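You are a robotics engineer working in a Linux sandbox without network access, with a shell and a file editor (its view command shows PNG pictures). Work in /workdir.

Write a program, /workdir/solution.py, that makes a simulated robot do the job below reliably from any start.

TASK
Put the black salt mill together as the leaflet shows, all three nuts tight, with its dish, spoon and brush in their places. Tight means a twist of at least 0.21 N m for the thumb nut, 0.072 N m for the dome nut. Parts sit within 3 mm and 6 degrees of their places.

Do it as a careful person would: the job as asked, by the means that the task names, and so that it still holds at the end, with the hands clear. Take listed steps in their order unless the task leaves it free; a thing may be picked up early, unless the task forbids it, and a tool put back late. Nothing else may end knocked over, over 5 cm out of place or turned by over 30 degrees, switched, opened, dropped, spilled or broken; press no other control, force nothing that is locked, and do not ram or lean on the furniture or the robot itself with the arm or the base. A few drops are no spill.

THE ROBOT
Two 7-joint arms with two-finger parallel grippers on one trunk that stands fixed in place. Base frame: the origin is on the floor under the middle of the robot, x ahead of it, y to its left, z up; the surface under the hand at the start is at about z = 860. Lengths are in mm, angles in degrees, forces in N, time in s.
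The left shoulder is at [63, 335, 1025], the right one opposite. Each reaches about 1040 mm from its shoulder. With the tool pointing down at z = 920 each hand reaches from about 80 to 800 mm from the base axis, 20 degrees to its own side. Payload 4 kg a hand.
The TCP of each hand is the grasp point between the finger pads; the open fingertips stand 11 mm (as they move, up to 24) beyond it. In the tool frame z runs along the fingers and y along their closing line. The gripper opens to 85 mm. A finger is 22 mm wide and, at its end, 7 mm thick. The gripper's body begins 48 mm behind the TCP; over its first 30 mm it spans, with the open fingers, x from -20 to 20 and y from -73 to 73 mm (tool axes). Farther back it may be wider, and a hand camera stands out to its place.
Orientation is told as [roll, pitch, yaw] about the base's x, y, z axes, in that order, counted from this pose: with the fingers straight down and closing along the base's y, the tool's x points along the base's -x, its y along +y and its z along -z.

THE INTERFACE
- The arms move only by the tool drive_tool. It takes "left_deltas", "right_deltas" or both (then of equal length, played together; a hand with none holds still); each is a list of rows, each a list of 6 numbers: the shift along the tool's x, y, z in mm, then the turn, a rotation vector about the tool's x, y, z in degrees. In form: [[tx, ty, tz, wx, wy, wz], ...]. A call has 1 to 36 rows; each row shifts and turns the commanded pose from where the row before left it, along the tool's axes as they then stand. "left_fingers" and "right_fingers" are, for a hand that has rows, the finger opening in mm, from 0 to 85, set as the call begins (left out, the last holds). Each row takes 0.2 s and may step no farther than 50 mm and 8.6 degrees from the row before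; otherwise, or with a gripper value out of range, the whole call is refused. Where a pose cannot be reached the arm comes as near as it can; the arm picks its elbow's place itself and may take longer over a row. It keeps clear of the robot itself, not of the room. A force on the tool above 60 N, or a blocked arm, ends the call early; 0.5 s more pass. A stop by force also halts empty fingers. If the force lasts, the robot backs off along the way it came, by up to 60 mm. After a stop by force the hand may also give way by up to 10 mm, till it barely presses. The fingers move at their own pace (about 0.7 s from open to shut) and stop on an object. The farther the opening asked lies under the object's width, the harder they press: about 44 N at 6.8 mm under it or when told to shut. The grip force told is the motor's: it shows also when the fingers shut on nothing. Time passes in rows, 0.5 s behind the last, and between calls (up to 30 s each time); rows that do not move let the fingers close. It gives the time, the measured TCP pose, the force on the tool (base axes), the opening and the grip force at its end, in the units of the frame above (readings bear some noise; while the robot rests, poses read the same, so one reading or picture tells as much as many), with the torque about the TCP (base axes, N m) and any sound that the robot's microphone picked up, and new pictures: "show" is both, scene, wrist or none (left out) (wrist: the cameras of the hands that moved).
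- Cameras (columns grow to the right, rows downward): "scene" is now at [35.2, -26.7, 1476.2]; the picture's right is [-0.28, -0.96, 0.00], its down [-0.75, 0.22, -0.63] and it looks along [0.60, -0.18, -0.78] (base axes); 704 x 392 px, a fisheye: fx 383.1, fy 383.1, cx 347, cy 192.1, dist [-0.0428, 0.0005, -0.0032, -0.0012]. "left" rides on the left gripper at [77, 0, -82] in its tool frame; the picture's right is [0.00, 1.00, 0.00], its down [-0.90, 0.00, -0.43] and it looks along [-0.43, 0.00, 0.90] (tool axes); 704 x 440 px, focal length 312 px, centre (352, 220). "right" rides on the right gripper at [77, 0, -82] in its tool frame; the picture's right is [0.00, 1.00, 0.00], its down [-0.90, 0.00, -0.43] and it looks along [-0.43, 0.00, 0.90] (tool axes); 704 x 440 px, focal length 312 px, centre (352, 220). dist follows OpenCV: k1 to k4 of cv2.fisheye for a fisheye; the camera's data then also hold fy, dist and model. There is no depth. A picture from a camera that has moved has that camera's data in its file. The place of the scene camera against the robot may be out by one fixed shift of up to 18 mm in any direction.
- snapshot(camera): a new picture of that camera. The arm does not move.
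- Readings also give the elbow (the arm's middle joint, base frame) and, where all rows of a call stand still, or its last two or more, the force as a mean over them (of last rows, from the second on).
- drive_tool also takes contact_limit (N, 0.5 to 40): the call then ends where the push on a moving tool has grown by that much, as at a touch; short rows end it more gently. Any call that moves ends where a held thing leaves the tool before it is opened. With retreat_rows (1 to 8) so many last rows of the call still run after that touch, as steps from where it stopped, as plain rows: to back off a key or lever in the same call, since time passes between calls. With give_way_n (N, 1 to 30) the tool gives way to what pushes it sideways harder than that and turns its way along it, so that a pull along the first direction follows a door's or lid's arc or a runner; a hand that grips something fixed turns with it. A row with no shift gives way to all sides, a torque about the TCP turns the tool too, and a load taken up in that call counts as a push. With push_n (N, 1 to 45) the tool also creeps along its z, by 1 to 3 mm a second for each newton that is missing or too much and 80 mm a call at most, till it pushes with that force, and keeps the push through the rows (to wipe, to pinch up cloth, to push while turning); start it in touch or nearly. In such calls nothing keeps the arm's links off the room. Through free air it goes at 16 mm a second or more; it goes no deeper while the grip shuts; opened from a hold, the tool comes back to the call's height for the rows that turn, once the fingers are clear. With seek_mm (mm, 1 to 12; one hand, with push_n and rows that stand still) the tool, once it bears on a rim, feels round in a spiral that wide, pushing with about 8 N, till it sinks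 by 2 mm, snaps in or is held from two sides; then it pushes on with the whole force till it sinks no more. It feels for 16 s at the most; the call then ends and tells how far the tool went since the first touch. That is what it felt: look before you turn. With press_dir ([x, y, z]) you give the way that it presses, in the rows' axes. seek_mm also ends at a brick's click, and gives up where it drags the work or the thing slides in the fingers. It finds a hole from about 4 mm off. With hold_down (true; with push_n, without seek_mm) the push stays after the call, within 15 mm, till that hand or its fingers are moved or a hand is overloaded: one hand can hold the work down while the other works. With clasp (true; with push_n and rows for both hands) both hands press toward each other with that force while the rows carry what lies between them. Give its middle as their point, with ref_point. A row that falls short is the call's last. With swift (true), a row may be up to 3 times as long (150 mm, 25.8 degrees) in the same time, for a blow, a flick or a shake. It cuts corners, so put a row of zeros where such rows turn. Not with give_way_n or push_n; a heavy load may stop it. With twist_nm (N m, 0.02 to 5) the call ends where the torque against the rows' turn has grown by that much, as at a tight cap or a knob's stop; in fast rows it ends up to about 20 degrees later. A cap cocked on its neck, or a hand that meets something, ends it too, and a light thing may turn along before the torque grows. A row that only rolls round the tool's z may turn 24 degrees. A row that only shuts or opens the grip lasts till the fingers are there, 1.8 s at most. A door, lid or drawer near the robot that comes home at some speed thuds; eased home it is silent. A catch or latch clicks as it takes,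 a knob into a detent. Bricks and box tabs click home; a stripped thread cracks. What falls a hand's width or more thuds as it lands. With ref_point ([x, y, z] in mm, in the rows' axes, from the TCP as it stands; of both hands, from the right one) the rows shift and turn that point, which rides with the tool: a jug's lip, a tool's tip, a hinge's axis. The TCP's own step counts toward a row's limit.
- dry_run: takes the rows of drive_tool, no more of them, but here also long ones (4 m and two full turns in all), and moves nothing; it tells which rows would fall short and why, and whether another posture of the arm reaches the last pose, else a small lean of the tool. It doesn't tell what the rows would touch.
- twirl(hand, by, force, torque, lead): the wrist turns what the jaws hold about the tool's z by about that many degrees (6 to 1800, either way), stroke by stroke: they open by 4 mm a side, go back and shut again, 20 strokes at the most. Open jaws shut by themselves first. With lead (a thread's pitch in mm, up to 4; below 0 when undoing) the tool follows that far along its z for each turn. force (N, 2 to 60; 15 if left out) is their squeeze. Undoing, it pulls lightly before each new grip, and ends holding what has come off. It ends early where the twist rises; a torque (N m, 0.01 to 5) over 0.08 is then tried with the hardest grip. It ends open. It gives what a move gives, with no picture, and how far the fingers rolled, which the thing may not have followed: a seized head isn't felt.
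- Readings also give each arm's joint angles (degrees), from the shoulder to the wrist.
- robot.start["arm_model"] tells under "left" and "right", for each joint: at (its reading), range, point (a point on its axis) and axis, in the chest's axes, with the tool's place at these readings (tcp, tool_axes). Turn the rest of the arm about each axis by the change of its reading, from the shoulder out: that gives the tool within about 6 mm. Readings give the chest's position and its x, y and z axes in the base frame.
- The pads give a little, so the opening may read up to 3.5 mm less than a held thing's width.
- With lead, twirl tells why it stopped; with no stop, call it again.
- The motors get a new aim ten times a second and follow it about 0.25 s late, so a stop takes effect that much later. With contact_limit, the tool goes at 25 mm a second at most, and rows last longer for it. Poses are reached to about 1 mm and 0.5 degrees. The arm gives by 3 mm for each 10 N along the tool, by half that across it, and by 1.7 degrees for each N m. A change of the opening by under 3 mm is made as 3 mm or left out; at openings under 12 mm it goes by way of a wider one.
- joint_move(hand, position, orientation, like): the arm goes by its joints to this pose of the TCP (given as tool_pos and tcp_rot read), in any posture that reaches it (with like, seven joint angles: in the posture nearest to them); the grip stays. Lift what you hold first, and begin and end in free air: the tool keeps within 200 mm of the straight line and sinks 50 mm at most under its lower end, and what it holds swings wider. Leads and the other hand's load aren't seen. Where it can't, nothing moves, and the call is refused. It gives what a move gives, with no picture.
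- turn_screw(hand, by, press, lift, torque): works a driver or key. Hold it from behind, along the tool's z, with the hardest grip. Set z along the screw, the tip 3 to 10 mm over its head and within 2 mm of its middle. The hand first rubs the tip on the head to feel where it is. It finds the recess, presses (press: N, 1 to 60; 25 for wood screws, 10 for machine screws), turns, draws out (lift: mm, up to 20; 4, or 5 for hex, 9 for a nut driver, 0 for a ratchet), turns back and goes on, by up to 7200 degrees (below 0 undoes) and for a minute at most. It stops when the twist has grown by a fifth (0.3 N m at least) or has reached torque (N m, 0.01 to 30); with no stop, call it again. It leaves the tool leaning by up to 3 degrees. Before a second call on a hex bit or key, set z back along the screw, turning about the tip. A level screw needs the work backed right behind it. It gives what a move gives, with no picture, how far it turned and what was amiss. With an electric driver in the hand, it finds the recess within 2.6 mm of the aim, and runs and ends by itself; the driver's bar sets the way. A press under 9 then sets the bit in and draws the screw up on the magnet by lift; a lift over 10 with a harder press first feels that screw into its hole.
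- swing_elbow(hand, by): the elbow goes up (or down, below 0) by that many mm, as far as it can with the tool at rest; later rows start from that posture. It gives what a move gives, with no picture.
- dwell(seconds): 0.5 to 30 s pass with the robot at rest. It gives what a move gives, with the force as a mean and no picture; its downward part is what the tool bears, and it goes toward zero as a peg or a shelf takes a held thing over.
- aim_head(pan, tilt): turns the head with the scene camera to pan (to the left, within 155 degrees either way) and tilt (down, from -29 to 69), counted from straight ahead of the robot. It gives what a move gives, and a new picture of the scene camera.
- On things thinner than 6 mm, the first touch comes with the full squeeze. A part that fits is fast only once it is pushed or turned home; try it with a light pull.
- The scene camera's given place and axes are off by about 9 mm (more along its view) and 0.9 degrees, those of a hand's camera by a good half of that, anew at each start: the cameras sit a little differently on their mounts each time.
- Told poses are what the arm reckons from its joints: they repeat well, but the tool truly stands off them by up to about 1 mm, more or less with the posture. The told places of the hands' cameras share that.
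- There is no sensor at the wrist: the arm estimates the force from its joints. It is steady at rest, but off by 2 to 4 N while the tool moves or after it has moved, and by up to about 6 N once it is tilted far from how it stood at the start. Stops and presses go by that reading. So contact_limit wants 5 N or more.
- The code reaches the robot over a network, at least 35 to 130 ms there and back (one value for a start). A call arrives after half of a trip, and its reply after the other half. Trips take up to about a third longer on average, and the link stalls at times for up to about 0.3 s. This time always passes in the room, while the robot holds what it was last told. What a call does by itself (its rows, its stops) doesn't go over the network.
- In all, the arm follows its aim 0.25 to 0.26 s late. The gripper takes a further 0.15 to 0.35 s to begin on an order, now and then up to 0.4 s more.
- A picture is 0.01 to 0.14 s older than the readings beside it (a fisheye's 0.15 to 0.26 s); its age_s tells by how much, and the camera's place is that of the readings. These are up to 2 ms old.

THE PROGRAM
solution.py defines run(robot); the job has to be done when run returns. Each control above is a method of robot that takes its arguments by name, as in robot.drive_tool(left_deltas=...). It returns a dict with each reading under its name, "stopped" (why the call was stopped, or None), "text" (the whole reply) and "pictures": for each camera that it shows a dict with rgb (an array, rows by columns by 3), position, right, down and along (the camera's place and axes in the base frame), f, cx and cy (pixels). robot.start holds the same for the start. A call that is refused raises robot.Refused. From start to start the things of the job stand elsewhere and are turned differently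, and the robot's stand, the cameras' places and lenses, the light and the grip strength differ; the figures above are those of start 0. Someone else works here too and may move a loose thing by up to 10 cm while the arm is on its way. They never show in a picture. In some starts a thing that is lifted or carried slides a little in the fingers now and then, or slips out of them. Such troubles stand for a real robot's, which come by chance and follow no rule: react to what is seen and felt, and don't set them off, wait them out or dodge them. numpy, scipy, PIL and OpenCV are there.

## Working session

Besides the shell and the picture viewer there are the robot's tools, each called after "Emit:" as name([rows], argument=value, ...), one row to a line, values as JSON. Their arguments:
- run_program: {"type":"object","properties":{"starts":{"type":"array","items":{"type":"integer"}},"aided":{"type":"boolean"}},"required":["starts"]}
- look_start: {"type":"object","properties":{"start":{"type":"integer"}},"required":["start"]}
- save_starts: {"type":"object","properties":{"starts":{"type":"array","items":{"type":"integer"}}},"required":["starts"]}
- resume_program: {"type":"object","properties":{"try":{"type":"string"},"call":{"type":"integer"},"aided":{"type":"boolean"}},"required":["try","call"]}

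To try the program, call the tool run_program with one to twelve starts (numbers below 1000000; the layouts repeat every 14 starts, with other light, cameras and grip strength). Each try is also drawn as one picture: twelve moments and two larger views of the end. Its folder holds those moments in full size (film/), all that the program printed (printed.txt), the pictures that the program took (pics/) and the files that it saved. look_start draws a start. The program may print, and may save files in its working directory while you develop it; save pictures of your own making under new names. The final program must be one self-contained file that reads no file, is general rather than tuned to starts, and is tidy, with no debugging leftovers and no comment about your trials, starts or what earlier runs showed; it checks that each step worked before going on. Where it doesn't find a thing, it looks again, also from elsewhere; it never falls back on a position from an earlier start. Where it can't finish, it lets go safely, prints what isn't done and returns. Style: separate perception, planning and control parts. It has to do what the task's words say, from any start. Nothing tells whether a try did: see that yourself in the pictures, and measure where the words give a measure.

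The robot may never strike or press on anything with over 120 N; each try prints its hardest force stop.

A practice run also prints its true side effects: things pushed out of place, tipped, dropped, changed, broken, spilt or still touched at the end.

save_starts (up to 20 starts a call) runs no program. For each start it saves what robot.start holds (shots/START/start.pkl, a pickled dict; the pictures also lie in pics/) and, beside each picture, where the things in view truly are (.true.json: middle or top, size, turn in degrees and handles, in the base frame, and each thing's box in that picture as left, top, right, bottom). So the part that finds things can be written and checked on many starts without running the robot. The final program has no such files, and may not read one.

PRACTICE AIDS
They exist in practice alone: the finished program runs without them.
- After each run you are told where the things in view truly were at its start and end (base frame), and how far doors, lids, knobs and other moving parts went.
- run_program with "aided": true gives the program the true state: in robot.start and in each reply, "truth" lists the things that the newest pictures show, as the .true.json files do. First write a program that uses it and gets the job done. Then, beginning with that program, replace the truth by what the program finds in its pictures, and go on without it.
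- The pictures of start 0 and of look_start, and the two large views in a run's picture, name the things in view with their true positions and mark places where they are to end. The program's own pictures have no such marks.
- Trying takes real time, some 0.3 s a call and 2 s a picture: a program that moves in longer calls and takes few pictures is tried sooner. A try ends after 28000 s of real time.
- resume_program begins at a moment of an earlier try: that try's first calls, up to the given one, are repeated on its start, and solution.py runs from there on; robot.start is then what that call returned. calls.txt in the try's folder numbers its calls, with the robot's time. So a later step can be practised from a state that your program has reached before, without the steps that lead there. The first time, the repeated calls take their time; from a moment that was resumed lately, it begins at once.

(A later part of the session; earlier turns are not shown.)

Emit:
run_program(starts=[27,14,21,24], aided=true)

```text
start 27: the program ran to its end; ended at 2391 s after 1163 calls; force stops 0; side effects: none; picture: runs/016_start27/film.png
truly, at the start (base frame, mm): mill base middle [641.0, 8.0, 908.0], turned -119.0 degrees; small glass dish middle [658.0, 203.0, 895.0], turned -92.0 degrees; wooden pillar middle [586.0, 283.0, 904.0], turned -89.0 degrees; wooden pillar middle [504.0, 363.0, 904.0], turned 140.0 degrees; wooden bridge middle [769.0, 396.0, 883.0], turned 68.0 degrees; burr ring middle [790.0, -209.0, 888.0], turned 179.0 degrees; burr shaft middle [708.0, -475.0, 870.0], turned -2.0 degrees; glass hopper middle [834.0, -105.0, 885.0], turned 178.0 degrees; hopper cover middle [596.0, -305.0, 886.0], turned 161.0 degrees;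 spacer ring middle [768.0, -302.0, 883.0], turned 43.0 degrees; iron crank middle [646.0, -196.0, 892.0], turned -177.0 degrees; wooden grip middle [678.0, -344.0, 894.0], turned -121.0 degrees; salt spoon middle [673.0, 357.0, 917.0], turned -92.0 degrees; burr brush middle [671.0, 292.0, 913.0], turned -92.0 degrees; thumb nut middle [606.0, 434.0, 867.0], turned 165.0 degrees; thumb nut middle [539.0, 272.0, 885.0], turned -81.0 degrees
truly, at the end (base frame, mm): mill base middle [600.0, 11.0, 908.0], turned -122.0 degrees; small glass dish middle [593.0, 15.0, 892.0], turned -41.0 degrees; wooden pillar middle [629.0, 73.0, 900.0], turned -22.0 degrees; wooden pillar middle [556.0, -42.0, 900.0], turned 154.0 degrees; wooden bridge middle [592.0, 15.0, 932.0], turned 57.0 degrees; burr ring middle [593.0, 15.0, 937.0], turned 126.0 degrees; burr shaft middle [593.0, 14.0, 978.0], turned -126.0 degrees; glass hopper middle [593.0, 15.0, 961.0], turned 3.0 degrees; hopper cover middle [593.0, 14.0, 985.0], turned 146.0 degrees; spacer ring middle [593.0, 14.0, 999.0], turned 47.0 degrees; iron crank middle [579.0, -9.0, 1019.0], turned -121.0 degrees; wooden grip middle [564.0, -35.0, 1031.0], turned -137.0 degrees; salt spoon middle [662.0, 25.0, 927.0], turned -123.0 degrees; burr brush middle [614.0, -52.0, 923.0], turned 161.0 degrees; thumb nut middle [556.0, -42.0, 945.0], turned 75.0 degrees; thumb nut middle [629.0, 73.0, 945.0], turned -38.0 degrees
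The mill is put together.

start 14: the program ran to its end; ended at 2237 s after 1041 calls; force stops 0; side effects: none; picture: runs/016_start14/film.png
truly, at the start (base frame, mm): mill base middle [627.0, -95.0, 908.0], turned -74.0 degrees; small glass dish middle [588.0, 97.0, 895.0], turned 85.0 degrees; wooden pillar middle [465.0, 194.0, 904.0], turned -103.0 degrees; wooden pillar middle [438.0, 266.0, 904.0], turned 3.0 degrees; wooden bridge middle [695.0, 158.0, 884.0], turned 102.0 degrees; burr ring middle [785.0, -408.0, 878.0], turned -92.0 degrees; burr shaft middle [726.0, -453.0, 913.0], turned -80.0 degrees; glass hopper middle [616.0, -229.0, 885.0], turned 8.0 degrees; hopper cover middle [520.0, -524.0, 886.0], turned 36.0 degrees; spacer ring middle [512.0, -458.0, 883.0], turned 93.0 degrees; iron crank middle [481.0, -310.0, 892.0], turned -103.0 degrees; wooden grip middle [684.0, -375.0, 894.0], turned 74.0 degrees; salt spoon middle [595.0, 269.0, 917.0], turned -80.0 degrees; burr brush middle [606.0, 205.0, 913.0], turned -80.0 degrees; thumb nut middle [673.0, 287.0, 885.0], turned -152.0 degrees; thumb nut middle [550.0, 307.0, 872.0], turned 10.0 degrees
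truly, at the end (base frame, mm): mill base middle [627.0, -95.0, 908.0], turned -74.0 degrees; small glass dish middle [619.0, -96.0, 892.0], turned 14.0 degrees; wooden pillar middle [600.0, -32.0, 900.0], turned -173.0 degrees; wooden pillar middle [638.0, -163.0, 900.0], turned -53.0 degrees; wooden bridge middle [618.0, -97.0, 932.0], turned 106.0 degrees; burr ring middle [618.0, -97.0, 937.0], turned -92.0 degrees; glass hopper middle [618.0, -97.0, 961.0], turned 26.0 degrees; hopper cover middle [618.0, -97.0, 985.0], turned 95.0 degrees; iron crank middle [592.0, -105.0, 1019.0], turned -162.0 degrees; wooden grip middle [564.0, -114.0, 1031.0], turned 150.0 degrees; salt spoon middle [592.0, 270.0, 917.0], turned -78.0 degrees; burr brush middle [604.0, 207.0, 913.0], turned -79.0 degrees; thumb nut middle [600.0, -32.0, 945.0], turned -133.0 degrees; thumb nut middle [637.0, -162.0, 945.0], turned 152.0 degrees; dome nut middle [618.0, -97.0, 1025.0], turned 133.0 degrees; mill burr board middle [620.0, -402.0, 869.0], turned -80.0 degrees
The spoon slid in the fingers.
Trying again: the spoon did not go in.
The spoon slid in the fingers.
Trying again: the spoon did not go in.
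Trying again: there is no place to put the spoon.
Trying again: there is no place to put the spoon.
Trying again: there is no place to put the spoon.
Trying again: there is no place to put the spoon.
Trying again: there is no place to put the spoon.
Trying again: there is no place to put the spoon.
Giving up: too many tries.
Not done: spoon, brush.

start 21: the program ran to its end; ended at 2441 s after 1253 calls; force stops 0; side effects: none; picture: runs/016_start21/film.png
truly, at the start (base frame, mm): mill base middle [565.0, -88.0, 908.0], turned 54.0 degrees; small glass dish middle [554.0, 107.0, 895.0], turned -98.0 degrees; wooden pillar middle [431.0, 317.0, 904.0], turned 112.0 degrees; wooden pillar middle [682.0, 53.0, 871.0], turned 174.0 degrees; wooden bridge middle [683.0, 205.0, 884.0], turned -90.0 degrees; burr ring middle [714.0, -314.0, 888.0], turned 32.0 degrees; burr shaft middle [605.0, -581.0, 870.0], turned -7.0 degrees; glass hopper middle [486.0, -268.0, 901.0], turned -140.0 degrees; hopper cover middle [596.0, -367.0, 886.0], turned -95.0 degrees; iron crank middle [756.0, -424.0, 885.0], turned 137.0 degrees; wooden grip middle [659.0, -205.0, 876.0], turned 70.0 degrees; salt spoon middle [605.0, 290.0, 917.0], turned -90.0 degrees; burr brush middle [605.0, 225.0, 913.0], turned -90.0 degrees; thumb nut middle [557.0, 272.0, 885.0], turned -153.0 degrees; thumb nut middle [560.0, 217.0, 885.0], turned 90.0 degrees; dome nut middle [647.0, -429.0, 888.0], turned -36.0 degrees
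truly, at the end (base frame, mm): mill base middle [565.0, -88.0, 908.0], turned 53.0 degrees; small glass dish middle [573.0, -94.0, 892.0], turned 175.0 degrees; wooden pillar middle [532.0, -149.0, 900.0], turned 130.0 degrees; wooden bridge middle [572.0, -94.0, 932.0], turned -127.0 degrees; burr ring middle [572.0, -94.0, 937.0], turned 15.0 degrees; glass hopper middle [572.0, -94.0, 961.0], turned 102.0 degrees; hopper cover middle [572.0, -95.0, 985.0], turned 11.0 degrees; spacer ring middle [572.0, -95.0, 999.0], turned 39.0 degrees; iron crank middle [589.0, -73.0, 1019.0], turned 53.0 degrees; wooden grip middle [606.0, -49.0, 1031.0], turned 147.0 degrees; salt spoon middle [502.0, -97.0, 927.0], turned 54.0 degrees; burr brush middle [555.0, -24.0, 923.0], turned -93.0 degrees; thumb nut middle [532.0, -148.0, 945.0], turned 158.0 degrees; thumb nut middle [613.0, -39.0, 945.0], turned 62.0 degrees; dome nut middle [572.0, -95.0, 1025.0], turned 170.0 degrees; mill burr board middle [594.0, -371.0, 869.0], turned -96.0 degrees
The thumb nut slid in the fingers.
The shaft slid in the fingers.
Trying again: the hopper slipped out of the fingers.
The grip slid in the fingers.
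The brush slid in the fingers.
The mill is put together.

start 24: the program ran to its end; ended at 2607 s after 1435 calls; force stops 0; side effects: none; picture: runs/016_start24/film.png
truly, at the start (base frame, mm): mill base middle [624.0, -59.0, 908.0], turned -44.0 degrees; small glass dish middle [623.0, 146.0, 895.0], turned 108.0 degrees; wooden pillar middle [511.0, 204.0, 904.0], turned 107.0 degrees; wooden pillar middle [481.0, 285.0, 904.0], turned -98.0 degrees; wooden bridge middle [722.0, 258.0, 884.0], turned -89.0 degrees; burr ring middle [794.0, -255.0, 888.0], turned 13.0 degrees; burr shaft middle [765.0, -424.0, 913.0], turned -96.0 degrees; glass hopper middle [693.0, -344.0, 901.0], turned -94.0 degrees; hopper cover middle [770.0, -349.0, 886.0], turned 100.0 degrees; spacer ring middle [585.0, -380.0, 883.0], turned -169.0 degrees; iron crank middle [502.0, -310.0, 868.0], turned 93.0 degrees; wooden grip middle [581.0, -419.0, 894.0], turned -26.0 degrees; salt spoon middle [642.0, 341.0, 917.0], turned -89.0 degrees; burr brush middle [644.0, 276.0, 913.0], turned -89.0 degrees; thumb nut middle [659.0, 221.0, 885.0], turned -148.0 degrees; thumb nut middle [486.0, 347.0, 885.0], turned -36.0 degrees
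truly, at the end (base frame, mm): mill base middle [624.0, -60.0, 908.0], turned -43.0 degrees; small glass dish middle [618.0, -66.0, 892.0], turned 139.0 degrees; wooden pillar middle [568.0, -19.0, 900.0], turned -146.0 degrees; wooden bridge middle [617.0, -66.0, 932.0], turned 137.0 degrees; burr ring middle [618.0, -67.0, 937.0], turned -53.0 degrees; burr shaft middle [618.0, -67.0, 978.0], turned 131.0 degrees; glass hopper middle [618.0, -66.0, 961.0], turned -63.0 degrees; hopper cover middle [618.0, -67.0, 985.0], turned 82.0 degrees; spacer ring middle [617.0, -67.0, 999.0], turned -83.0 degrees; iron crank middle [638.0, -86.0, 1019.0], turned -44.0 degrees; wooden grip middle [659.0, -107.0, 1031.0], turned 10.0 degrees; salt spoon middle [622.0, 4.0, 927.0], turned -44.0 degrees; burr brush middle [687.0, -58.0, 923.0], turned -147.0 degrees; thumb nut middle [568.0, -19.0, 945.0], turned 172.0 degrees; thumb nut middle [667.0, -113.0, 945.0], turned -51.0 degrees; dome nut middle [618.0, -67.0, 1025.0], turned 142.0 degrees
truly, parts that move: cauldron handle turns from 0 (shut) to 207 (open) degrees: -0 at the start, -0 to -0 on the way, -0 at the end
Trying again: the pillar slipped out of the fingers.
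Trying again: the thumb nut slipped out of the fingers.
Trying again: the crank slipped out of the fingers.
Trying again: the crank slipped out of the fingers.
Trying again: the crank slipped out of the fingers.
Trying again: the crank slipped out of the fingers.
The mill is put together.
```

```bash
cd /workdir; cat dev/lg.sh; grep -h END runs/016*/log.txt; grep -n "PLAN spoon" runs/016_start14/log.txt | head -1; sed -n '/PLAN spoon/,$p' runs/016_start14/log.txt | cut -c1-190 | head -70
```

```text
#!/bin/bash
# lg.sh run from_clock to_clock [exclude regex]
grep -v "^      " /workdir/runs/$1/log.txt | awk -v a=$2 -v b=$3 '$1+0>=a && $1+0<=b && $2 ~ /^c[0-9]/' | grep -v -E "${4:-XXXX}" | sed -E 's/base\[[^(]*//; s/stopped in row/stop/; s/\.0\b//g' | cut -c1-${W:-200}
2237 c1041 p215 END real 3807.7 129.9 688
2441 c1253 p268 END real 3679.6 159.9 697
2607 c1435 p314 END real 3743.2 198.7 828
2391 c1163 p250 END real 3878.3 161.2 754
331:2062 c995 p209 PLAN spoon left w4.3 g1.6 | [594 276 967] l20 w[65 -20 -70] o16 c1.4 | [658 -33 977] l20 w[70 -15 -37] o16 c1.3 ->tilt0
2062 c995 p209 PLAN spoon left w4.3 g1.6 | [594 276 967] l20 w[65 -20 -70] o16 c1.4 | [658 -33 977] l20 w[70 -15 -37] o16 c1.3 ->tilt0
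2077 c999 p210   pre [-0.24 -0.2 -0] 0.42 0.71
2079 c1001 p211   pre [-0.07 0.05 -0] 0.38 0.71
2083 c1004 p211   gripped 4.0 4.3 | off[0.03 -0.16 0.08] F[-1.2 0.4 0.2] w4.0 
2083 c1005 p212   taken hold-plan[0.4 -0.15 0.33] [0.05 0.03 0.02]
2092 c1010 p213   slide 0.35 0.52 [5.9 0.14 -8.8] True
2092 c1010 p213   mill 0.47 [-0.93 0.41 -0]
2092 c1010 p213   hover base[627.0 -93.7 908.2] t0 y-73.7 s0.65 (true d[-0 -1.0 -0] t0 y-74.0) | off[0.05 0.07 -0.21] F[-1.0 0.5 -0.8] w4.0 
2096 c1012 p214   slide 0.43 0.56 [2.1 0.02 -1.8] False
2096 c1012 p214   mill 0.44 [-0.09 -0.12 -0]
2096 c1012 p214   hover base[627.0 -93.9 908.2] t0 y-73.8 s0.65 (true d[0 -1.0 -0] t0 y-74.0) | off[0.56 -0.24 -0.41] F[-1.2 -1.2 -0.8] w4.0 
2100 c1014 p214   down 11.4 [0.12 0.9 11.4] | off[-0.24 1.0 0] F[-0.4 0.9 1.0] w4.0 stopped in row 9 (left hand)
2117 c1015 p214   seek 11.0 [0.32 1.9 11.0] | off[0 0 0] F[-3.2 -4.8 4.4] w4.0 
2118 c1016 p214   down 11.0 [0.12 1.8 11.0] | off[-0.2 -0.1 0] F[-1.9 -0.3 -0.8] w4.0 stopped in row 4 (left hand)
2135 c1017 p214   seek 10.7 [0.22 2.3 10.7] | off[0 0 0] F[-1.8 -5.1 5.7] w4.0 
2136 c1018 p214   down 10.6 [0.62 2.1 10.6] | off[0.4 -0.2 0] F[-1.3 -0.4 0.3] w4.0 stopped in row 4 (left hand)
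2154 c1019 p214   seek 10.3 [-1.1 -1.6 10.3] | off[0 0 0] F[1.1 -0.5 5.3] w4.0 
2155 c1020 p214   down 10.3 [-0.78 -1.2 10.3] | off[0.3 0.4 0] F[1.3 -0.9 -0.3] w4.0 stopped in row 4 (left hand)
2156 c1021 p214 MISHAP the spoon did not go in
2163 c1025 p215   slide 0.44 0.59 [0.35 0.03 -1.8] True
2169 c1027 p215   down 12.5 [0.72 -0.48 12.5] | off[0.66 -0.34 0] F[-1.3 0.2 0.8] w4.0 stopped in row 9 (left hand)
2186 c1028 p215   seek 11.9 [1.5 0.32 11.9] | off[0 0 0] F[-3.1 -2.1 6.7] w4.0 
2188 c1029 p215   down 11.8 [1.0 0.62 11.8] | off[-0.5 0.3 0] F[-3.4 -1.3 0.3] w4.0 stopped in row 3 (left hand)
2205 c1030 p215   seek 12.1 [0.22 -0.38 12.1] | off[0 0 0] F[-1.2 0.6 5.9] w4.0 
2206 c1031 p215   down 12.1 [-0.18 -0.18 12.1] | off[-0.4 0.2 0] F[-1.6 1.0 0.7] w4.0 stopped in row 4 (left hand)
2223 c1032 p215   seek 11.0 [-1.5 -0.98 11.0] | off[0 0 0] F[0.4 1.1 5.2] w4.0 
2225 c1033 p215   down 11.2 [-1.4 -1.2 11.2] | off[0.1 -0.2 0] F[0.7 1.3 0] w4.0 stopped in row 4 (left hand)
2226 c1034 p215 MISHAP the spoon did not go in
2226 c1034 p215 MISHAP there is no place to put the spoon
2226 c1034 p215 MISHAP there is no place to put the spoon
2226 c1034 p215 MISHAP there is no place to put the spoon
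2226 c1034 p215 MISHAP there is no place to put the spoon
2226 c1034 p215 MISHAP there is no place to put the spoon
2226 c1034 p215 MISHAP there is no place to put the spoon
2237 c1041 p215 END real 3807.7 129.9 688
```

```bash
cd /workdir && sed -n '/DONE spacer/,/DONE crank/p' runs/016_start24/log.txt | grep -v -E " (pre|recognise|mill) " | cut -c1-200 | head -70
```

```text
1522 c813 p178 DONE spacer[617.0 -67.8 999.2] t0 s0.48 (true d[0 1.0 -0] t0)
1537 c825 p181 LOCATE crank crank[502.3 -311.8 868.6] t92 y92.6 s0.65 (true d[-0 2.0 -1.0] t90 y93.0) crank[502.1 -311.7 868.1] t91 y92.2 s0.71 (true d[-0 2.0 -0] t90 y93.0)
1537 c826 p181 PLAN crank right w72.8 g8.9 | [511 -311 878] l2 w[48 -2 -1] o12 c0.5 | [607 -300 898] l0 w[63 0 -44] o12 c0.0 ->tilt90
1555 c835 p183   gripped 73.3 72.8 | off[0.21 -0.14 0.16] F[1.2 0.5 2.5] w73.3 
1555 c836 p184   taken hold-plan[-0.08 0.23 -0.1] [-0 0.65 0.01]
1561 c841 p185   slide 0.61 0.62 [-0.23 0.01 0.06] False
1567 c843 p185   set down [0.59 -0.59 -0.13] | off[0 0 0] F[-0.6 1.4 6.0] w73.3 
1584 c858 p188 LOCATE crank crank[600.7 -294.7 887.5] t90 y48.9 s0.00 (true d[0 3.0 -2.0] t90 y49.0) crank[600.1 -293.8 885.4] t91 y48.9 s0.68 (true d[1.0 2.0 1.0] t90 y49.0)
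1584 c859 p188 PLAN crank right w7.8 g10.4 | [609 -297 906] l-3 w[67 -3 46] o16 c0.4 | [656 -395 908] l0 w[71 0 45] o16 c0.0 ->tilt90
1599 c868 p190   gripped 9.9 7.8 | off[0.34 0.14 0.07] F[0.9 2.1 0.8] w9.9 
1599 c869 p191   taken hold-plan[-1.1 -0.13 0.13] [2.1 0 0.01]
1604 c874 p192   slide 0.4 0.4 [0.12 -0 -0.17] False
1610 c876 p192   set down [0.03 0.35 -1.1] | off[-0.01 0.34 -0] F[1.2 -0.1 2.2] w9.9 stopped in row 8 (right hand
1627 c891 p195 LOCATE crank crank[648.0 -389.6 886.6] t90 y39.1 s0.00 (true d[2.0 2.0 -1.0] t90 y39.0) crank[648.8 -389.5 885.6] t91 y39.0 s0.67 (true d[1.0 1.0 0] t90 y39.0)
1627 c892 p195 PLAN crank right w7.8 g10.4 | [657 -394 906] l-3 w[73 -3 46] o16 c0.5 | [609 -298 908] l0 w[65 0 45] o16 c0.0 ->tilt90
1644 c901 p197   gripped 9.9 7.8 | off[-0.38 -0.41 0.05] F[0.6 0.3 1.2] w9.9 
1644 c902 p198   taken hold-plan[1.0 0.35 -0.3] [-1.1 0 -0.27]
1649 c907 p199   slide 0.39 0.38 [0.09 0.01 -0.13] False
1655 c909 p199   set down [-0.14 0 -0.49] | off[-0.13 0.02 -0] F[-0.6 1.3 3.0] w9.9 stopped in row 8 (right hand
1672 c924 p202 LOCATE crank crank[599.8 -294.0 887.2] t90 y49.1 s0.00 (true d[1.0 2.0 -1.0] t90 y48.0) crank[599.7 -293.7 885.2] t92 y48.1 s0.68 (true d[1.0 2.0 1.0] t90 y48.0)
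1672 c925 p202 PLAN crank right w7.8 g10.4 | [608 -297 906] l-3 w[66 -3 45] o16 c0.5 | [656 -395 908] l0 w[71 0 45] o16 c0.0 ->tilt90
1690 c934 p204   gripped 9.9 7.8 | off[-0.2 0.17 -0.12] F[1.4 2.5 1.3] w9.9 
1690 c935 p205   taken hold-plan[-0.13 -0.17 -0.32] [2.8 0 0.03]
1691 c936 p205 MISHAP the crank slipped out of the fingers
1709 c952 p209 SEARCH [599.2 -293.8 910.6] crank[599.2 -293.9 885.4] t91 y48.5 s0.72 (true d[1.0 2.0 1.0] t90 y49.0)
1725 c964 p212 LOCATE crank crank[599.2 -293.9 885.4] t91 y48.5 s0.72 (true d[1.0 2.0 1.0] t90 y49.0) crank[599.0 -293.8 885.6] t91 y48.8 s0.70 (true d[1.0 2.0 0] t90 y49.0)
1725 c965 p212 PLAN crank right w7.8 g10.4 | [608 -297 906] l-3 w[67 -3 46] o16 c0.4 | [656 -395 908] l0 w[71 0 45] o16 c0.0 ->tilt90
1740 c974 p214   gripped 9.9 7.8 | off[-0.09 0.09 -0.31] F[0.4 2.2 0.9] w9.9 
1740 c975 p215   taken hold-plan[-0.08 -0.1 -0.31] [1.4 0 -0.04]
1744 c978 p215 MISHAP the crank slipped out of the fingers
1760 c994 p219 SEARCH [599.4 -294.0 955.0] crank[600.4 -295.5 885.5] t92 y48.5 s0.69 (true d[1.0 1.0 0] t90 y49.0)
1775 c1006 p222 LOCATE crank crank[600.4 -295.5 885.5] t92 y48.5 s0.69 (true d[1.0 1.0 0] t90 y49.0) crank[600.5 -295.3 885.5] t91 y48.4 s0.67 (true d[1.0 1.0 0] t90 y49.0)
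1775 c1007 p222 PLAN crank right w7.8 g10.4 | [609 -298 906] l-3 w[67 -3 45] o16 c0.4 | [656 -395 908] l0 w[71 0 45] o16 c0.0 ->tilt90
1790 c1016 p224   gripped 9.9 7.8 | off[0.26 0.09 -0.26] F[1.1 2.5 1.8] w9.9 
1790 c1017 p225   taken hold-plan[-0.51 0.27 -0.6] [-0.96 0 -0.35]
1795 c1022 p226   slide 0.41 0.41 [0.18 0 -0.25] False
1798 c1023 p226 MISHAP the crank slipped out of the fingers
1816 c1039 p230 SEARCH [648.5 -390.0 896.5] crank[648.9 -390.0 885.7] t91 y38.1 s0.70 (true d[1.0 2.0 0] t90 y38.0)
1829 c1051 p233 LOCATE crank crank[648.9 -390.0 885.7] t91 y38.1 s0.70 (true d[1.0 2.0 0] t90 y38.0) crank[648.9 -389.9 885.2] t92 y38.0 s0.67 (true d[1.0 2.0 1.0] t90 y38.0)
1829 c1052 p233 PLAN crank right w7.8 g10.4 | [657 -394 906] l-3 w[73 -3 45] o16 c0.5 | [609 -298 908] l0 w[65 0 45] o16 c0.0 ->tilt90
1844 c1061 p235   gripped 9.9 7.8 | off[-0 -0.01 0.1] F[0.8 1.3 1.1] w9.9 
1844 c1062 p236   taken hold-plan[0.52 0.34 -0.71] [-0.83 0 -0.4]
1849 c1067 p237   slide 0.41 0.4 [-0.01 -0.01 -0.01] False
1855 c1069 p237   set down [0.1 0.26 -0.73] | off[0.1 0.26 4.3] F[-1.1 1.5 6.3] w9.9 
1872 c1084 p240 LOCATE crank crank[600.2 -293.8 887.0] t90 y48.6 s0.00 (true d[1.0 2.0 -1.0] t90 y48.0) crank[600.3 -293.4 885.4] t92 y47.5 s0.68 (true d[1.0 1.0 1.0] t90 y48.0)
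1872 c1085 p240 PLAN crank right w7.8 g10.4 | [609 -296 906] l-3 w[66 -3 44] o16 c0.5 | [656 -395 908] l0 w[71 0 45] o16 c0.0 ->tilt90
1890 c1094 p242   gripped 9.9 7.8 | off[0.18 0.22 -0.01] F[0.3 0.5 2.0] w9.9 
1890 c1095 p243   taken hold-plan[-0.51 -0.05 -0.41] [1.7 0 -0.04]
1895 c1100 p244   slide 0.42 0.41 [0.05 0 -0.09] False
1897 c1101 p244 MISHAP the crank slipped out of the fingers
1914 c1117 p248 SEARCH [646.9 -390.3 928.2] crank[667.3 -394.9 891.9] t0 y52.4 s0.78 (true d[1.0 2.0 0] t0 y52.0)
1928 c1129 p251 LOCATE crank crank[667.3 -394.9 891.9] t0 y52.4 s0.78 (true d[1.0 2.0 0] t0 y52.0) crank[667.3 -394.8 891.6] t0 y52.3 s0.78 (true d[1.0 2.0 0] t0 y52.0)
1928 c1130 p251 PLAN crank right w18 g4.4 | [651 -416 905] l0 w[70 0 61] o16 c0.0 | [616 -68 1032] l0 w[94 0 48] o16 c1.4 ->tilt0
1940 c1139 p253   gripped 17.9 18 | off[-0.48 0.07 0.39] F[-0.4 1.7 3.3] w17.9 
1940 c1140 p254   taken hold-plan[1.1 0.3 0.34] [0.17 0.17 0]
1948 c1145 p255   slide 0.5 0.55 [1.0 0.02 -1.7] False
1948 c1145 p255   hover base[623.8 -60.8 908.3] t0 y-43.7 s0.64 (true d[0 1.0 -0] t0 y-43.0) | off[-0.2 -0.11 0.5] F[-0.4 2.1 0] w17.9 
1950 c1147 p256   slide 0.49 0.55 [1.1 0.02 -1.9] False
1950 c1147 p256   hover base[623.6 -60.7 908.3] t0 y-43.7 s0.64 (true d[0 1.0 -0] t0 y-43.0) | off[-0.32 -0.19 0.17] F[0.7 2.1 1.7] w17.9 
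1955 c1149 p256   down 0.13 [0.11 -0.25 0.13] | off[0.05 -0.33 4.1] F[-0.2 2.0 4.1] w17.9 
1968 c1160 p258   over 0.44 [0.82 0.3 -0.82] 3.9 [0.04 -0.07 -0.4]
1968 c1160 p258 DONE crank[626.2 -41.4 1017.9] t4 y70.5 s0.44 (true d[1.0 1.0 0] t4 y70.0)
```

```bash
cd /workdir; ls; ls src dev; wc -l src/*.py; ls tries 2>/dev/null | tail
```

```text
dev
pics
runs
shots
solution.py
src
start0
dev:
ba0.py
base.py
build.sh
cache
ed.py
hough.py
lg.sh
listtruth.py
load.py
m.png
m2.png
mont.py
p1.py
p2.py
p3.py
p3b.py
p4.py
sol.py
src_ctx4
t1.py
t10.py
t11.py
t12.py
t13.py
t2.py
t20.py
t21.py
t22.py
t23.py
t24.py
t25.py
t3.py
t4.py
t5.py
t6.py
t7.py
t8.py
t9.py
trace.py
tri.py
tune.py
why.py
x0.py
x1.py
x2.py
x3.py
x4.py

src:
00_head.py
10_geometry.py
20_solids.py
22_parts.py
25_gripper.py
30_camera.py
34_fit.py
36_bench.py
38_detect.py
39_bench.py
40_reach.py
44_grasp.py
46_nuts.py
60_arm.py
70_job.py
    18 src/00_head.py
   117 src/10_geometry.py
   244 src/20_solids.py
   138 src/22_parts.py
    76 src/25_gripper.py
   228 src/30_camera.py
    86 src/34_fit.py
   118 src/36_bench.py
   258 src/38_detect.py
   215 src/39_bench.py
   179 src/40_reach.py
   288 src/44_grasp.py
    59 src/46_nuts.py
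   177 src/60_arm.py
   464 src/70_job.py
  2665 total
```

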